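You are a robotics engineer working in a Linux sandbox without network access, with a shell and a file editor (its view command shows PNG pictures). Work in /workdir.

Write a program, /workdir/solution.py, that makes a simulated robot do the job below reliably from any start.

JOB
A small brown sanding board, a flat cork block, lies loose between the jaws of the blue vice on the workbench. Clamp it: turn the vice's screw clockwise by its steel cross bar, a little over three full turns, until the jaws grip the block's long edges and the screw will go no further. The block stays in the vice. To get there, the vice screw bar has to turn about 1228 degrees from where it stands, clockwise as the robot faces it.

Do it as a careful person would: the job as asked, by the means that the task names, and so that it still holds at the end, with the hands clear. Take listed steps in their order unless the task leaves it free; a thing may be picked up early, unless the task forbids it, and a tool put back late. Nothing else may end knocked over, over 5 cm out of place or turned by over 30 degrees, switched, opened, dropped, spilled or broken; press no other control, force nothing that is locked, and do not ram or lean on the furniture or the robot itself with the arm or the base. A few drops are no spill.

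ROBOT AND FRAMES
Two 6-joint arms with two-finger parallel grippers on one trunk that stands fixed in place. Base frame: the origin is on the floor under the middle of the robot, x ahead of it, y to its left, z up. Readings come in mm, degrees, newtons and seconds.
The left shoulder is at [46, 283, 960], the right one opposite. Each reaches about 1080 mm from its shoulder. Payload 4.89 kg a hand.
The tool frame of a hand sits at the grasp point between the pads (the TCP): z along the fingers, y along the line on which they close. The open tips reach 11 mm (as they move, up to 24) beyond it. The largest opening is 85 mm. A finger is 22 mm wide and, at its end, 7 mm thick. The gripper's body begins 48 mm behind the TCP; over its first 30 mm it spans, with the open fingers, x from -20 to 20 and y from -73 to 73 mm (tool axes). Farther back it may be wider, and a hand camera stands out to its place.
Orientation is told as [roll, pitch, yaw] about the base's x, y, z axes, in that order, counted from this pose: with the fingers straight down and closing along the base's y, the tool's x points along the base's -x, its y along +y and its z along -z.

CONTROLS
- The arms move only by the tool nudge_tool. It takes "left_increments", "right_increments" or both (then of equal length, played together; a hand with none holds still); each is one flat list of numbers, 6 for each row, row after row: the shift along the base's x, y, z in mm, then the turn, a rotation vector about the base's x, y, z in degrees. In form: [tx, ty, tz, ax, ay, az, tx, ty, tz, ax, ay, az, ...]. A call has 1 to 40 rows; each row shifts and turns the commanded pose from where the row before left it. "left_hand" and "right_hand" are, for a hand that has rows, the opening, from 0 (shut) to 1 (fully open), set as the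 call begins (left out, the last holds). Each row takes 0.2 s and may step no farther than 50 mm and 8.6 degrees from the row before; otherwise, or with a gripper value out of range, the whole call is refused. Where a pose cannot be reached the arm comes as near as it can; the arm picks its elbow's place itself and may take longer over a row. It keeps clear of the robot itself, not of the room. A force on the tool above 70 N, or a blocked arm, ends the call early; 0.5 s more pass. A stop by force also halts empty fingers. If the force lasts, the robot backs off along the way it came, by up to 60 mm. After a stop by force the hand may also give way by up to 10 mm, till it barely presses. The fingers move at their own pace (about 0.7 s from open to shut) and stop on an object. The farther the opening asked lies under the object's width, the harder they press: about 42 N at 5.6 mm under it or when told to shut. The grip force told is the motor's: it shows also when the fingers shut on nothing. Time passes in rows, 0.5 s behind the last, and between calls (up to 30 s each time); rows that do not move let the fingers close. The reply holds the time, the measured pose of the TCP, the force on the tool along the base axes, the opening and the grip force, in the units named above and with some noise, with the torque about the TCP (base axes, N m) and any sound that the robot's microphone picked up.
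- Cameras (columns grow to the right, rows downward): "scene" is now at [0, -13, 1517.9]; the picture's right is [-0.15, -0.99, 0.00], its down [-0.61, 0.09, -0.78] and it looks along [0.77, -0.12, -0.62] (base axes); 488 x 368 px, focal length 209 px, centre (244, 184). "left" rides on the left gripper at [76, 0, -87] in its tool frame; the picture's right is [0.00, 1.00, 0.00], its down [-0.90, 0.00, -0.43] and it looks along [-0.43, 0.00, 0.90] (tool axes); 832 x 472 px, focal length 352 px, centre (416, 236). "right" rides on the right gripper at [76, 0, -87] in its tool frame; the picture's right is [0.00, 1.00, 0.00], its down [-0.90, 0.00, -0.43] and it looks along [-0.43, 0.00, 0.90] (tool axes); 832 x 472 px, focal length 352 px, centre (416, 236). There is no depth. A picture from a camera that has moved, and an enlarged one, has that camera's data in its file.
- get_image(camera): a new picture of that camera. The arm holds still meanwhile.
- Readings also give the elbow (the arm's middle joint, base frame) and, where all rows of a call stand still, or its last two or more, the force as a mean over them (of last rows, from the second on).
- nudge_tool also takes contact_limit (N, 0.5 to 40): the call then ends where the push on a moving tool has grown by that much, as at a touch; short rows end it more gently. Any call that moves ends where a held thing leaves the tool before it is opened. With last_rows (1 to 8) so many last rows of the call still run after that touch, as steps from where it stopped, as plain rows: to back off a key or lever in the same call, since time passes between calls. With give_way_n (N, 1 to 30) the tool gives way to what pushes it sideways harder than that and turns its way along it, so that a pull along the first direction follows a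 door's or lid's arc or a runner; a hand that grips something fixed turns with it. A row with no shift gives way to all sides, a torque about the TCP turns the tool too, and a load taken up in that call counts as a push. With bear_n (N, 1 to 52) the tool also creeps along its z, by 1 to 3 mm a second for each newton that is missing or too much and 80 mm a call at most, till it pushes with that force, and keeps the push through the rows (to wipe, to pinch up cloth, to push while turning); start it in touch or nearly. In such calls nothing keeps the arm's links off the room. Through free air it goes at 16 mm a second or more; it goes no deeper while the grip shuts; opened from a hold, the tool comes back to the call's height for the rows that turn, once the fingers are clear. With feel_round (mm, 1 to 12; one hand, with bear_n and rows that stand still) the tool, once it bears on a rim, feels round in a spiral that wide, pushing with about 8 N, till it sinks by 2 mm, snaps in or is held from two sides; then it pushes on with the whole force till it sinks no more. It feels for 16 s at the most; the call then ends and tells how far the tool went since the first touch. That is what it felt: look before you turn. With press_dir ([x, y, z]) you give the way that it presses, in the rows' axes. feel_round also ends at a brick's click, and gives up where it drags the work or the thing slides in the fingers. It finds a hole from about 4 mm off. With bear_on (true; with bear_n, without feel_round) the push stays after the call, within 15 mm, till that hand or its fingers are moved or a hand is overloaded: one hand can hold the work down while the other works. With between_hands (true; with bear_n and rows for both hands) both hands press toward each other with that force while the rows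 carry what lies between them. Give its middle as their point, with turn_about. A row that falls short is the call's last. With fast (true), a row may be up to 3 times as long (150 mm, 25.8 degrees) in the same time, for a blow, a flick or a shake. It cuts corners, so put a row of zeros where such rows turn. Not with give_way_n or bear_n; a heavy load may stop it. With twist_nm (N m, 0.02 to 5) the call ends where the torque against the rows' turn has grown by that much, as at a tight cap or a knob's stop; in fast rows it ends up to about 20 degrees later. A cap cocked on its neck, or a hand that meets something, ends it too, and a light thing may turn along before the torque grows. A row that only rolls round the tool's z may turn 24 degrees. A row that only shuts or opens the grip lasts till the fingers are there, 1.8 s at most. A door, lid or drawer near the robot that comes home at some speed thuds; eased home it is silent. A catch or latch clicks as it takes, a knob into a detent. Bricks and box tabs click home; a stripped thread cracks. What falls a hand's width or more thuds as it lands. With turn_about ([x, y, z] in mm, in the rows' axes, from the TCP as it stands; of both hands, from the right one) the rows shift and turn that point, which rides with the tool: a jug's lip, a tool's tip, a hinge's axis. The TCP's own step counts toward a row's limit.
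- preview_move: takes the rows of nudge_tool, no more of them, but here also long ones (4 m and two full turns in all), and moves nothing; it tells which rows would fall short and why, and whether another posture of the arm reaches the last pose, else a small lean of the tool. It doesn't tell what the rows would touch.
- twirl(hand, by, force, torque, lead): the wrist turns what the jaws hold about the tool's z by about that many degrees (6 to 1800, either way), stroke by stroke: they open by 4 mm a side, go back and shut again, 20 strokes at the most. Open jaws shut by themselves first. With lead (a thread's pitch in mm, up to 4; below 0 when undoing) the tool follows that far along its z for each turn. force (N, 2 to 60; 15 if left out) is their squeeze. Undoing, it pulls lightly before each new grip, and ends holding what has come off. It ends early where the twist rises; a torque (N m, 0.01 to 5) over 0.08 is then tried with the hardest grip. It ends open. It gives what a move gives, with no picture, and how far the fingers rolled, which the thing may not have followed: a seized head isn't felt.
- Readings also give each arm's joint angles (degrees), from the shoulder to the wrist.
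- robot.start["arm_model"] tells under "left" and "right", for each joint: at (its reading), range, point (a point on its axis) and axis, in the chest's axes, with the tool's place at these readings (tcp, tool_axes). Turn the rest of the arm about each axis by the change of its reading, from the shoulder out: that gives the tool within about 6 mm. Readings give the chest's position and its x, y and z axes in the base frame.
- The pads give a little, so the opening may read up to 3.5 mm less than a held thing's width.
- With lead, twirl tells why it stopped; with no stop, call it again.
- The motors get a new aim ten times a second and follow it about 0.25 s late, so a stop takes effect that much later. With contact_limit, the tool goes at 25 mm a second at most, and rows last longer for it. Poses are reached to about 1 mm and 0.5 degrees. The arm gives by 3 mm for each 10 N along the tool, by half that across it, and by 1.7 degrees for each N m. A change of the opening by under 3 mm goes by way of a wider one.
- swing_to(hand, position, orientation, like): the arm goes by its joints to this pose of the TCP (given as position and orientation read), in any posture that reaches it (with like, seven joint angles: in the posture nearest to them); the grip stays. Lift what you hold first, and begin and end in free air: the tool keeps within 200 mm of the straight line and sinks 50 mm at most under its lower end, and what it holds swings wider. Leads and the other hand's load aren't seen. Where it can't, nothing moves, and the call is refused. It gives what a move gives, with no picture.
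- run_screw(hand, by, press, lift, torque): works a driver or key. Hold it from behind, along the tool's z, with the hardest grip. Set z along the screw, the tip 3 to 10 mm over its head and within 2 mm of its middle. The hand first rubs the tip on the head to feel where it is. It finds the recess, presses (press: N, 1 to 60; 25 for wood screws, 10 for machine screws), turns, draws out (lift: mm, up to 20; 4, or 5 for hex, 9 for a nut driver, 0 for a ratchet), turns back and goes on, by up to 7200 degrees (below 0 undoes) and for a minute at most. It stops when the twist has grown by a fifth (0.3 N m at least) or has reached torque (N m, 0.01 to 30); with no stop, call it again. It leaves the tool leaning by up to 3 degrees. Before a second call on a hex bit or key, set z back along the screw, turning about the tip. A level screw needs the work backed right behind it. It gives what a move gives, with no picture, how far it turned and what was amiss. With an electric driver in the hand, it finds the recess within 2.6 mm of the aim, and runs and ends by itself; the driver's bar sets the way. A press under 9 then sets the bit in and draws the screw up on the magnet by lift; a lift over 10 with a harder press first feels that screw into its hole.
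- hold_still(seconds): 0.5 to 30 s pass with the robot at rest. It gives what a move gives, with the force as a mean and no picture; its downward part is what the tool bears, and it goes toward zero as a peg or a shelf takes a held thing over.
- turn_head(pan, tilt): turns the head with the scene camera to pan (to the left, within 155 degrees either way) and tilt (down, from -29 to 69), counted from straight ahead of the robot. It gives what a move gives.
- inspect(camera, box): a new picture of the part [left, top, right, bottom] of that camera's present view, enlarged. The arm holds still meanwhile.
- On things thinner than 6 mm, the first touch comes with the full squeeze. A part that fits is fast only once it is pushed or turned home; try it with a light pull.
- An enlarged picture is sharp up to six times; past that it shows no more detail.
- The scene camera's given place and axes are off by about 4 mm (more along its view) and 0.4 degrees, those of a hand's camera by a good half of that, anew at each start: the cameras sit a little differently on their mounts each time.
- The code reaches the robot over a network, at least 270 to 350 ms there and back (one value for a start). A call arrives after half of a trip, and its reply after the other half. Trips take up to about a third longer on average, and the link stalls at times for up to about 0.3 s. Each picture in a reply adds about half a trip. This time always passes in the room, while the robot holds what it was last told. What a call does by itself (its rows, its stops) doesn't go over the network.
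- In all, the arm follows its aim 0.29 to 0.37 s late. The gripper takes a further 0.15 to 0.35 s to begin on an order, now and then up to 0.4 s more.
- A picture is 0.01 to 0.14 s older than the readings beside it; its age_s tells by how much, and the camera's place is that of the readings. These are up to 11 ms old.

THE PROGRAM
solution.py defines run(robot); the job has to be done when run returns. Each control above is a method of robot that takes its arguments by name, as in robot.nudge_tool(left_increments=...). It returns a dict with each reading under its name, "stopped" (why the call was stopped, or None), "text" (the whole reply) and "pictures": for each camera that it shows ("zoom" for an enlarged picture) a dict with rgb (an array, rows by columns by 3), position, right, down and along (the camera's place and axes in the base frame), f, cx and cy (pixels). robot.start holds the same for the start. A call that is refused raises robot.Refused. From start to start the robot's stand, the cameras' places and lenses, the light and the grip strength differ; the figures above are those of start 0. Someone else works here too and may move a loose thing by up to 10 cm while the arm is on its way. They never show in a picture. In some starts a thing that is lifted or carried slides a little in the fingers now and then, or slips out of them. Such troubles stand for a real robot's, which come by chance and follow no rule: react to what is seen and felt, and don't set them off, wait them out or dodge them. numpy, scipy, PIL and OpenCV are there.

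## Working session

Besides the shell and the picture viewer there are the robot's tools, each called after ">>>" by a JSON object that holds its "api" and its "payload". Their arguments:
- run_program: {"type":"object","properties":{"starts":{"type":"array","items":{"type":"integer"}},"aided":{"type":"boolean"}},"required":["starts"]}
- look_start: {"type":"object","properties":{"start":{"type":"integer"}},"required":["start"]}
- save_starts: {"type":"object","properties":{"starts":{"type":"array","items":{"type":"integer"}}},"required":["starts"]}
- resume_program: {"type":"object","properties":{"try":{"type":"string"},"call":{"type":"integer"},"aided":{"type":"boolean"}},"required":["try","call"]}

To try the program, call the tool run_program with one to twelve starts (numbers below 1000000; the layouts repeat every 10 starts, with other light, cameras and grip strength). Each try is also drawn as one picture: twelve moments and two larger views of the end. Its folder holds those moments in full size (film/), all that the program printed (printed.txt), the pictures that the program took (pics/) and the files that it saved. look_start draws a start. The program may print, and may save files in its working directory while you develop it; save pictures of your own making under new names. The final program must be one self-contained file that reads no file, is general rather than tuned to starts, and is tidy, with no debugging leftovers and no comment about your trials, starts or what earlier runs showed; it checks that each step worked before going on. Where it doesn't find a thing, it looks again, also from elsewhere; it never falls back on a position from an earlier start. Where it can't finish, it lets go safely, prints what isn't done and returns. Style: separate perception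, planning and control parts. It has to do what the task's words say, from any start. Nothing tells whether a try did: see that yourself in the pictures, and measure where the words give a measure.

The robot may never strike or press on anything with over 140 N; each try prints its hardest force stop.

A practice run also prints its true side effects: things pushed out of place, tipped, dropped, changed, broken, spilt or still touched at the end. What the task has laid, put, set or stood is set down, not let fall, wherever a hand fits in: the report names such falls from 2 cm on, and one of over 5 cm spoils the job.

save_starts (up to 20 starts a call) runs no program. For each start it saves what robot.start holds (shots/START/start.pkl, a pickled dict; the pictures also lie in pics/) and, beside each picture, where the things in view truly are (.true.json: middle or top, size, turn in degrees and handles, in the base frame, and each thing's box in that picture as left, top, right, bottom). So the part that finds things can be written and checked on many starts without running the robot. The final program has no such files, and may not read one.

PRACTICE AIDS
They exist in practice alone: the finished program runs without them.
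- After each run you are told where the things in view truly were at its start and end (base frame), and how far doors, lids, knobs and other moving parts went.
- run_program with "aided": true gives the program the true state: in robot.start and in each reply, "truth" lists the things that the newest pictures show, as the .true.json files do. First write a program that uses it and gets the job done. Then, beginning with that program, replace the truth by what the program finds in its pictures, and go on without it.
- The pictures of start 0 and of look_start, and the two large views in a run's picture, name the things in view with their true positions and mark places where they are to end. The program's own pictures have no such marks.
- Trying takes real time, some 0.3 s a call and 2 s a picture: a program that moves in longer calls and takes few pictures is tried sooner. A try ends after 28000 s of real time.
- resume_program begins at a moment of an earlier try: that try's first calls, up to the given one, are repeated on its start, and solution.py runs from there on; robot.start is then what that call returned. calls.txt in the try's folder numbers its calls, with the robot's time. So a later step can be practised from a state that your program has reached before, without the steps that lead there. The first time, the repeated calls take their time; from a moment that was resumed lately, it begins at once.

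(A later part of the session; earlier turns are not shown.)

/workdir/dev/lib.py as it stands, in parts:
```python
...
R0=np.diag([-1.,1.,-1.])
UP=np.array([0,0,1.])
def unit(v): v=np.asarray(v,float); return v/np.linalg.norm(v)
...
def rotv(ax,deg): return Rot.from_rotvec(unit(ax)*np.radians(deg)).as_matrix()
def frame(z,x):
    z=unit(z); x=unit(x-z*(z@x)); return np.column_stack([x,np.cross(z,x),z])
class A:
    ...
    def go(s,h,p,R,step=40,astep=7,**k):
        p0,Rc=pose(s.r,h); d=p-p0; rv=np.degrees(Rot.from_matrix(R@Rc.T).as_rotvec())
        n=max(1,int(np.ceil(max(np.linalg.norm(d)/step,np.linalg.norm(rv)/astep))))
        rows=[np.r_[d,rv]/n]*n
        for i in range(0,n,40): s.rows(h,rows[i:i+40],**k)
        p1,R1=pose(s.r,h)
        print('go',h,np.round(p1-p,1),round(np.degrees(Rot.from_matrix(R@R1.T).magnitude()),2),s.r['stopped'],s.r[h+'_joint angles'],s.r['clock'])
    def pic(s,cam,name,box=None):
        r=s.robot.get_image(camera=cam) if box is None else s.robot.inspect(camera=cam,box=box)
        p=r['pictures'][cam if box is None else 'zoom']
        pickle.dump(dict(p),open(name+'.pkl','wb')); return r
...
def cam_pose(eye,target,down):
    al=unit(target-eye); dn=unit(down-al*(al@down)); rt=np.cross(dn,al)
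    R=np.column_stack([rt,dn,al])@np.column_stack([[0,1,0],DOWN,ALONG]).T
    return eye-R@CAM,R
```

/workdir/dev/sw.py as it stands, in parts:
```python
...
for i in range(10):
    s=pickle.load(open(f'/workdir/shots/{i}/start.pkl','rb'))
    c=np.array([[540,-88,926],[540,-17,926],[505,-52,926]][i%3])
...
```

View /workdir/dev/g.png

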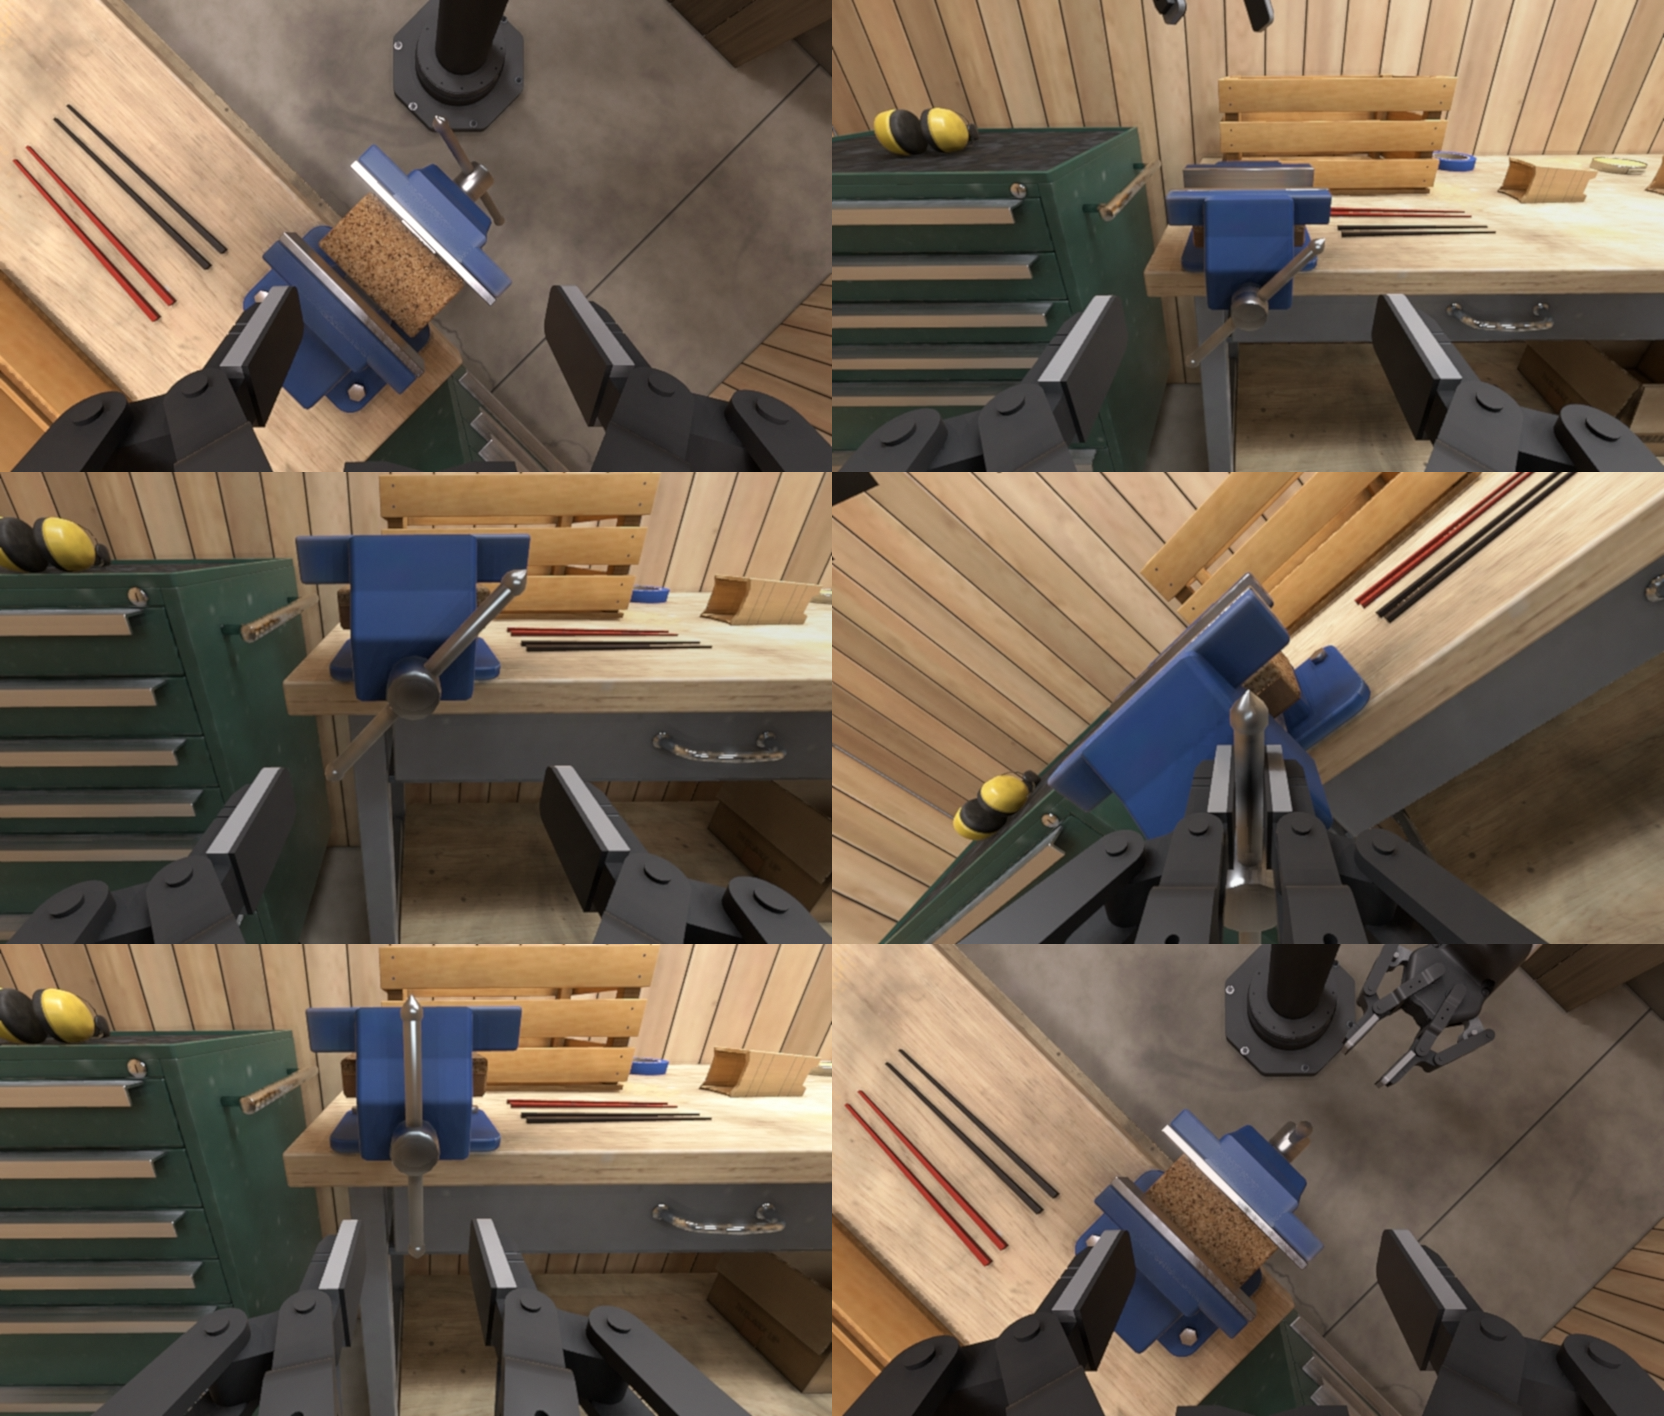

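```bash
cd /workdir; cat dev/lib.py > solution.py; cat >> solution.py <<'E'
def eul(R): return [float(v) for v in Rot.from_matrix(R@R0.T).as_euler('xyz',degrees=True)]
def run(robot):
    a=A(robot)
    def tr(r,name='vice screw bar'):
        T=r['truth']; T=T['things'] if isinstance(T,dict) else T
        return [t for t in T if t['name']==name][0]
    b=tr(robot.start)
    c=np.array(b['centre'])*1.; n=unit(b['axis']); u=np.cross(UP,n)
    m=c-n*110+UP*20
    def look(h,eye,tgt,down):
        p,R=cam_pose(eye,tgt,down); p2,R2=cam_pose(eye,tgt+R@DOWN*0.2*np.linalg.norm(tgt-eye),down)
        a.go(h,p2,R2); robot.get_image(camera=h)
    X=np.array([1.,0,0])
    look('right',m+UP*320,m,X)
    look('right',m+UP*300+u*200,m,-u)
    look('right',m+UP*180+u*260,m,-u)
    look('right',m+UP*300-n*120,m,X)
    look('right',m+UP*300+n*100,m,X)
    look('right',m+UP*320,m,X)
    a.r=robot.swing_to(hand='left',position=[float(v) for v in c+n*150+UP*100],orientation=eul(rotv(u,3)@frame(-n,UP)),like=[20,10,0,135,60,-65,0])
    look('left',c+n*220+UP*60,c,-UP)
    look('left',c+n*200+UP*60-u*150,c-n*50,-UP)
    look('left',c+n*110+UP*70-u*230,c-n*70,-UP)
    look('left',c+n*200+UP*60+u*100,c-n*50,-UP)
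    look('left',c+n*180+UP*170,c,-UP)
E
```

```text
(no output)
```

>>> {"api": "run_program", "payload": {"starts": [0], "aided": true}}

```text
start 0: the program ran to its end; ended at 34 s after 23 calls; force stops 0; side effects: none; picture: runs/006_start0/film.png
truly, at the start (base frame, mm): vice screw bar middle [540.0, -88.0, 926.0], turned to 3828.0 degrees (shut 0.0, open 200.0); sanding block middle [614.0, -162.0, 957.0], turned 45.0 degrees; vice jaw middle [593.0, -141.0, 950.0], slid to 63.8 (shut 0.0, open 80.0); black chopstick middle [529.0, -430.0, 883.0], turned -133.0 degrees; black chopstick middle [544.0, -446.0, 883.0], turned -134.0 degrees; red chopstick middle [578.0, -480.0, 883.0], turned -137.0 degrees; red chopstick middle [594.0, -495.0, 883.0], turned -138.0 degrees
truly, at the end (base frame, mm): vice screw bar middle [540.0, -88.0, 926.0], turned to 3828.0 degrees (shut 0.0, open 200.0); sanding block middle [614.0, -162.0, 957.0], turned 45.0 degrees; vice jaw middle [593.0, -141.0, 950.0], slid to 63.8 (shut 0.0, open 80.0); black chopstick middle [529.0, -430.0, 883.0], turned -133.0 degrees; black chopstick middle [544.0, -446.0, 883.0], turned -134.0 degrees; red chopstick middle [578.0, -480.0, 883.0], turned -137.0 degrees; red chopstick middle [594.0, -495.0, 883.0], turned -138.0 degrees
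truly, parts that move: vice screw bar turns from 0 (shut) to 200 (open) degrees: 3828 at the start, 3828 to 3828 on the way, 3828 at the end; vice jaw slides from 0 (shut) to 80 (open) mm: 63.8 at the start, 63.8 to 63.8 on the way, 63.8 at the end
go right [0.8 0.9 0.5] 0.16 None [10.0, 32.6, 0.0, 42.0, 60.7, 87.4, 9.7] 1.8
go right [-1.1 -1.5 -1.2] 0.29 None [-1.1, -8.4, 0.0, 96.6, 102.0, 76.1, -44.7] 4.8
go right [0.8 2.5 2.8] 0.19 None [-15.9, -21.0, 0.0, 125.7, 127.5, 55.1, -53.6] 7.1
go right [-1.6 -1.3 -2.7] 0.89 None [0.6, 55.8, 0.0, 5.3, 31.7, 76.1, -7.5] 11.3
go right [-0.9 -2.2 -1.9] 0.28 None [20.8, 23.4, 0.0, 58.6, 75.8, 101.9, 21.7] 14.0
go right [-1.4  0.9  1. ] 0.34 None [10.1, 32.2, 0.0, 42.6, 60.9, 87.4, 9.6] 16.1
go left [-0.6  2.7 -2.2] 0.5 None [23.8, 17.4, 0.0, 137.6, 64.0, -69.2, -0.7] 22.4
go left [ 0.8 -2.3  1. ] 0.41 None [-2.6, 26.1, 0.0, 123.9, 72.3, -11.3, 12.2] 24.8
go left [-44.8   1.6  -1.9] 11.17 None [-2.6, 30.8, 0.0, 117.8, 98.9, -2.0, 40.5] 26.9
go left [-0.1  2.   0.6] 0.3 None [51.5, 24.4, 0.0, 125.9, 62.2, -118.3, -1.2] 30.3
go left [ 0.1 -2.6 -0.4] 0.45 None [26.0, 4.1, 0.0, 115.5, -0.5, -73.7, -9.3] 33.0
```

```bash
cd /workdir; cat > dev/io_.py <<'E'
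import json,glob,cv2,numpy as np
def load(png):
    d=json.load(open(png[:-4]+'.json')); d={k:(np.array(v,float) if isinstance(v,list) else v) for k,v in d.items()}
    d['rgb']=cv2.imread(png)[:,:,::-1].copy(); return d
def proj(p,X):
    D=np.asarray(X,float)-p['position']; z=D@p['along']
    return np.stack([p['cx']+p['f']*(D@p['right'])/z,p['cy']+p['f']*(D@p['down'])/z],-1)
def mont(ims,cols):
    ims=list(ims)
    while len(ims)%cols: ims.append(np.zeros_like(ims[0]))
    return np.vstack([np.hstack(ims[i:i+cols]) for i in range(0,len(ims),cols)])
E
cat > dev/crop.py <<'E'
from io_ import *
fs=sorted(f for f in glob.glob('runs/006_start0/pics/*.png') if '000_' not in f); print(fs)
ims=[]
for f in fs:
    p=load(f); x,y=proj(p,[610,-158,945]); s=np.linalg.norm(p['position']-[610,-158,945])/p['f']/0.55
    M=np.array([[s,0,240-s*x],[0,s,220-s*y]]); im=cv2.warpAffine(p['rgb'],M,(480,440),flags=cv2.INTER_CUBIC)
    cv2.putText(im,f[-13:-4],(5,20),0,.6,(255,255,0),2); ims.append(im)
cv2.imwrite('dev/g.png',mont(ims,4)[:,:,::-1])
E
python3 dev/crop.py
```

```text
['runs/006_start0/pics/002_right.png', 'runs/006_start0/pics/004_right.png', 'runs/006_start0/pics/007_right.png', 'runs/006_start0/pics/010_right.png', 'runs/006_start0/pics/012_right.png', 'runs/006_start0/pics/014_right.png', 'runs/006_start0/pics/018_left.png', 'runs/006_start0/pics/020_left.png', 'runs/006_start0/pics/023_left.png', 'runs/006_start0/pics/025_left.png', 'runs/006_start0/pics/028_left.png']
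```

View /workdir/dev/g.png

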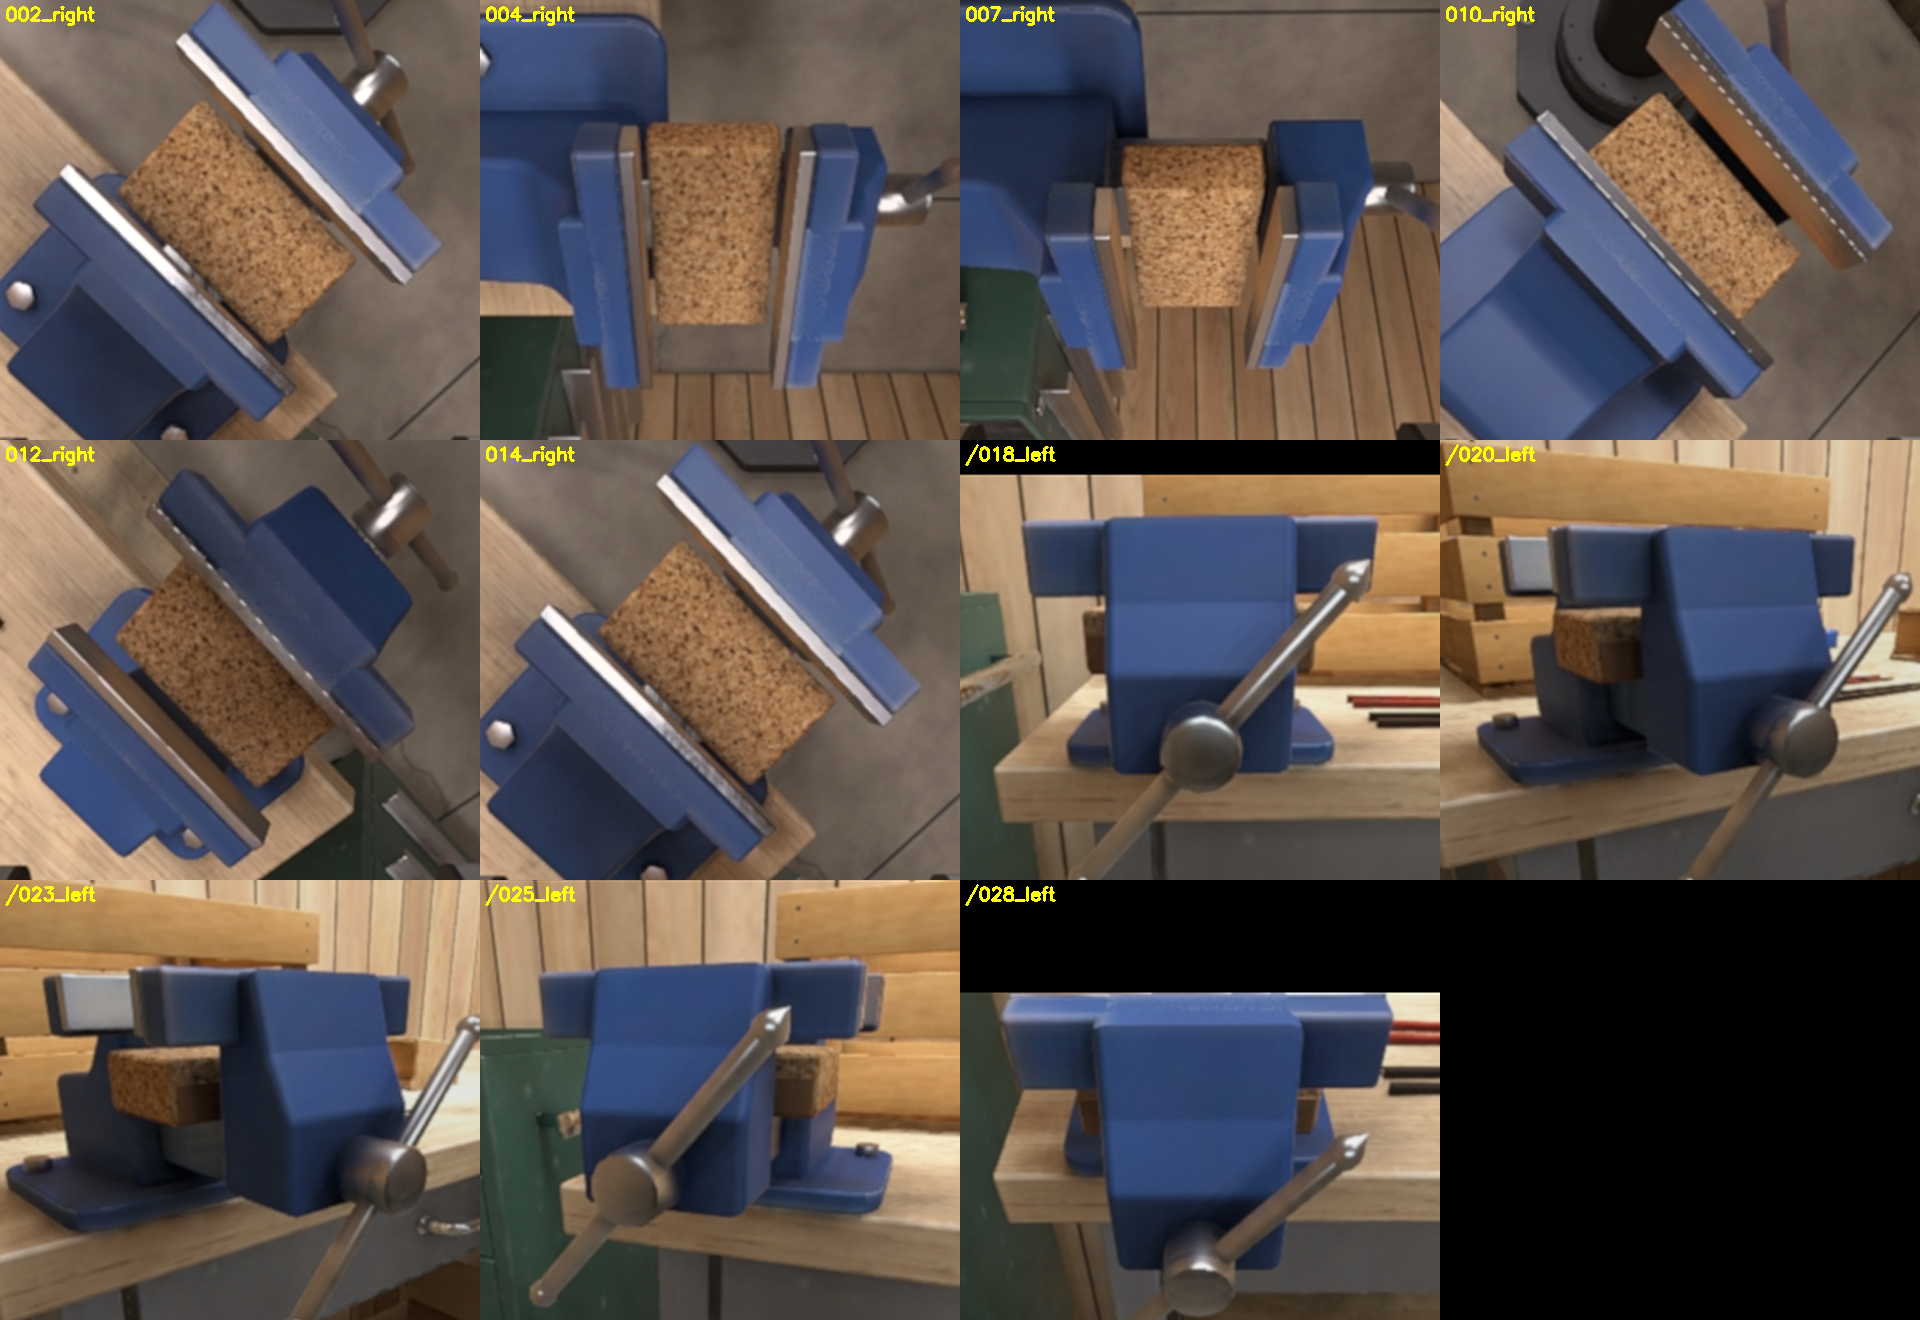

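```bash
cd /workdir; cat > dev/mask.py <<'E'
from io_ import *
import pickle
def blue(rgb):
    r,g,b=np.log(cv2.GaussianBlur(rgb.astype(np.float32),(0,0),0.8)+8).transpose(2,0,1)
    return b-g,b-r
ims=[];ims2=[]
for i in range(20):
    s=pickle.load(open(f'shots/{i}/start.pkl','rb'))
    for cam,L in (('scene',ims),('right',ims2)):
        p=s['pictures'][cam]; bg,br=blue(p['rgb'])
        m=(bg>0.25)&(br>0.2)&(bg>0.45*br)
        im=p['rgb'].copy(); im[m]=(255,0,255)
        cv2.putText(im,str(i),(5,25),0,1,(255,255,0),2)
        L.append(cv2.resize(im,(390,int(390*im.shape[0]/im.shape[1])),interpolation=cv2.INTER_AREA))
cv2.imwrite('dev/g.png',np.vstack([mont(ims,5),mont(ims2,5)])[:,:,::-1])
E
python3 dev/mask.py
```

```text
(no output)
```

View /workdir/dev/g.png

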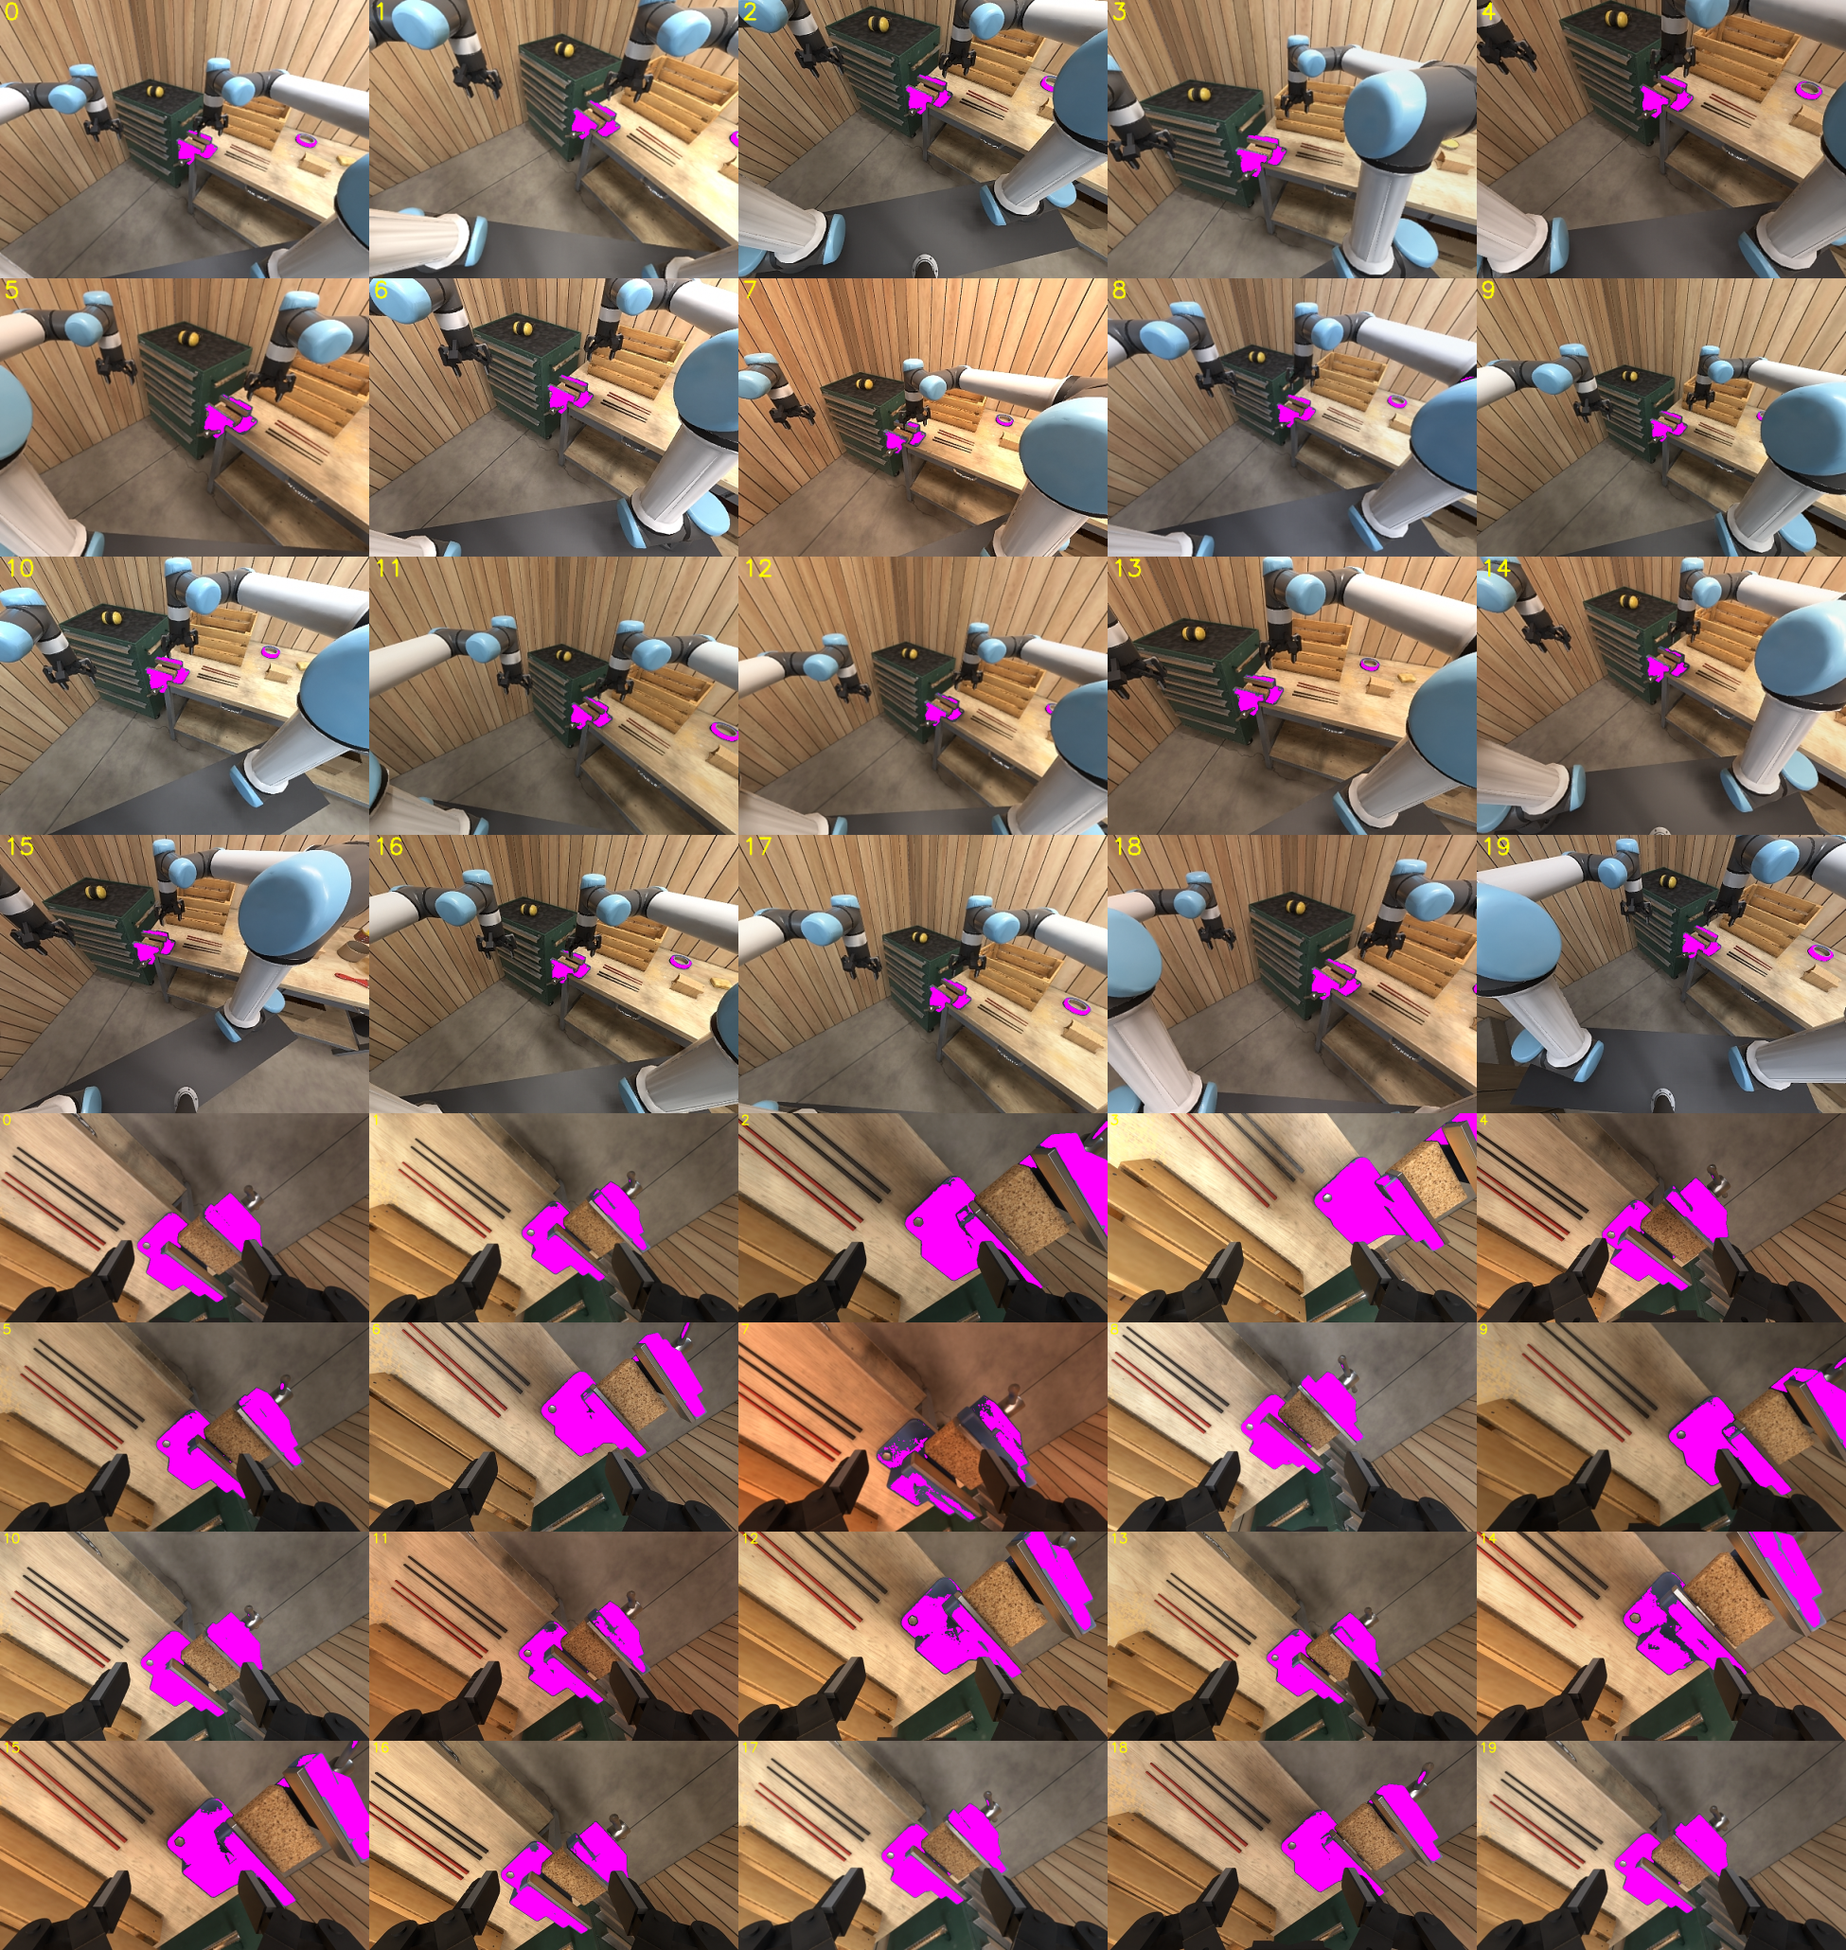

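```bash
cd /workdir; cat > dev/model.py <<'E'
from io_ import *
from lib import *
def blue_mask(rgb):
    r,g,b=np.log(cv2.GaussianBlur(rgb.astype(np.float32),(0,0),0.8)+8).transpose(2,0,1)
    bg,br=b-g,b-r
    lo,hi=np.percentile(br,[60,80]); grey=(br>=lo)&(br<=hi)
    bg=bg-np.median(bg[grey]); br=br-np.median(br[grey])
    return (bg>0.2)&(br>0.3)&(bg>0.4*br)
def prism(profile,w): return np.array([[a,s*w,z] for a,z in profile for s in (-1,1)],float)
def box(a0,a1,w,z0,z1): return prism([(a0,z0),(a1,z0),(a1,z1),(a0,z1)],w)
P0=dict(face=-16,bot=-20,k1=20,a2=-28,k2=48,a3=-34,top=82,back=-57,w=38,bw=75,b0=-60,b1=-42,bz=52,
        fa=-139,fb=-157,fc=-165,fbody=-142,ftail=-240,fz=30,fz2=45,fw=36,pa=-130,pb=-245,pw=72,pz0=-46,pz1=-33)
def solids(d):
    g=lambda k:d[k]
    return [prism([(g('back'),g('bot')),(g('face'),g('bot')),(g('face'),g('k1')),(g('a2'),g('k2')),(g('back'),g('k2'))],g('w')),
      prism([(g('back'),g('k2')),(g('a2'),g('k2')),(g('a3'),g('top')),(g('back'),g('top'))],g('w')),
      box(g('b0'),g('b1'),g('bw'),g('bz'),g('top')),
      box(g('fb'),g('fa'),g('bw'),g('bz'),g('top')),
      box(g('fc'),g('fbody'),g('w'),g('pz1'),g('top')),
      box(g('ftail'),g('fbody'),g('fw'),g('pz1'),g('fz')),
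      box(g('pb'),g('pa'),g('pw'),g('pz0'),g('pz1'))]
n=unit([-1,1,0]); AX=np.array([n,np.cross(UP,n),UP]); c=np.array([540.2,-87.7,926.])
def overlay(p,sol,c=c,AX=AX,s=2.,ctr=None,size=(640,560)):
    x,y=proj(p,c+np.array([-110,0,20])@AX); s=np.linalg.norm(p['position']-c+n*110)/p['f']/0.5
    M=np.array([[s,0,size[0]/2-s*x],[0,s,size[1]/2-s*y]]); im=cv2.warpAffine(p['rgb'],M,size,flags=cv2.INTER_CUBIC)
    for S in sol:
        q=proj(p,c+S@AX)*s+M[:,2]; k=len(q)//2
        for i in range(k):
            j=(i+1)%k
            for u,v in ((2*i,2*i+1),(2*i,2*j),(2*i+1,2*j+1)):
                cv2.line(im,tuple((q[u]*8).astype(int)),tuple((q[v]*8).astype(int)),(255,255,0),1,cv2.LINE_AA,3)
    return im
if __name__=='__main__':
    fs=[f'runs/006_start0/pics/{k}.png' for k in ['002_right','004_right','007_right','010_right','012_right','018_left','023_left','025_left']]+['shots/3/pics/000_right.png']
    ps=[load(f) for f in fs]; ms=[blue_mask(p['rgb']) for p in ps]
    def render(p,d):
        im=np.zeros(p['rgb'].shape[:2],np.uint8); unk=im.copy()
        for S in solids(d): cv2.fillConvexPoly(im,cv2.convexHull((proj(p,c+S@AX)*16).astype(np.int32)),1,8,4)
        for S in [box(-105,-43-31+0,55,16,46)+[0,0,0],box(-136,-74,55,16,46),box(d['b0']-7,d['b0'],75,d['bz'],d['top']),box(d['fa'],d['fa']+7,75,d['bz'],d['top']),box(-16,14,15,-15,15)]:
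            cv2.fillConvexPoly(unk,cv2.convexHull((proj(p,c+S@AX)*16).astype(np.int32)),1,8,4)
        return im>0,unk>0
    unk=[]
    for p,m in zip(ps,ms):
        r,u=render(p,P0); hsv=p['rgb'].astype(int); dark=cv2.morphologyEx(((hsv.max(2)-hsv.min(2)<14)&~m).astype(np.uint8),cv2.MORPH_OPEN,np.ones((5,5)))>0; dark[:280]=0
        unk.append((u&~m)|dark)
    def cost(d): return sum(((render(p,d)[0]^m)&~u).sum()/m.sum() for p,m,u in zip(ps,ms,unk))
    d=dict(P0); best=cost(d)
    for st in (8,4,4,2,2,1,1):
        for k in d:
            for sg in (1,-1):
                while True:
                    e=dict(d); e[k]+=sg*st; v=cost(e)
                    if v<best-1e-4: d,best=e,v
                    else: break
        print(st,best)
    print(d)
    cv2.imwrite('dev/g.png',mont([overlay(p,solids(d)) for p in ps],3)[:,:,::-1])
E
time python3 dev/model.py
```

```text
8 1.2951781918212457
4 1.0571364706702917
4 1.0125884818467565
2 0.9156856437565614
2 0.8930878246000968
1 0.8830096526703055
1 0.8781196240849461
{'face': -16, 'bot': -14, 'k1': 23, 'a2': -28, 'k2': 39, 'a3': -38, 'top': 79, 'back': -54, 'w': 36, 'bw': 69, 'b0': -65, 'b1': -47, 'bz': 53, 'fa': -133, 'fb': -159, 'fc': -173, 'fbody': -131, 'ftail': -248, 'fz': 21, 'fz2': 45, 'fw': 38, 'pa': -130, 'pb': -255, 'pw': 82, 'pz0': -44, 'pz1': -36}
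real	0m7.151s
user	0m6.713s
sys	0m0.619s
```

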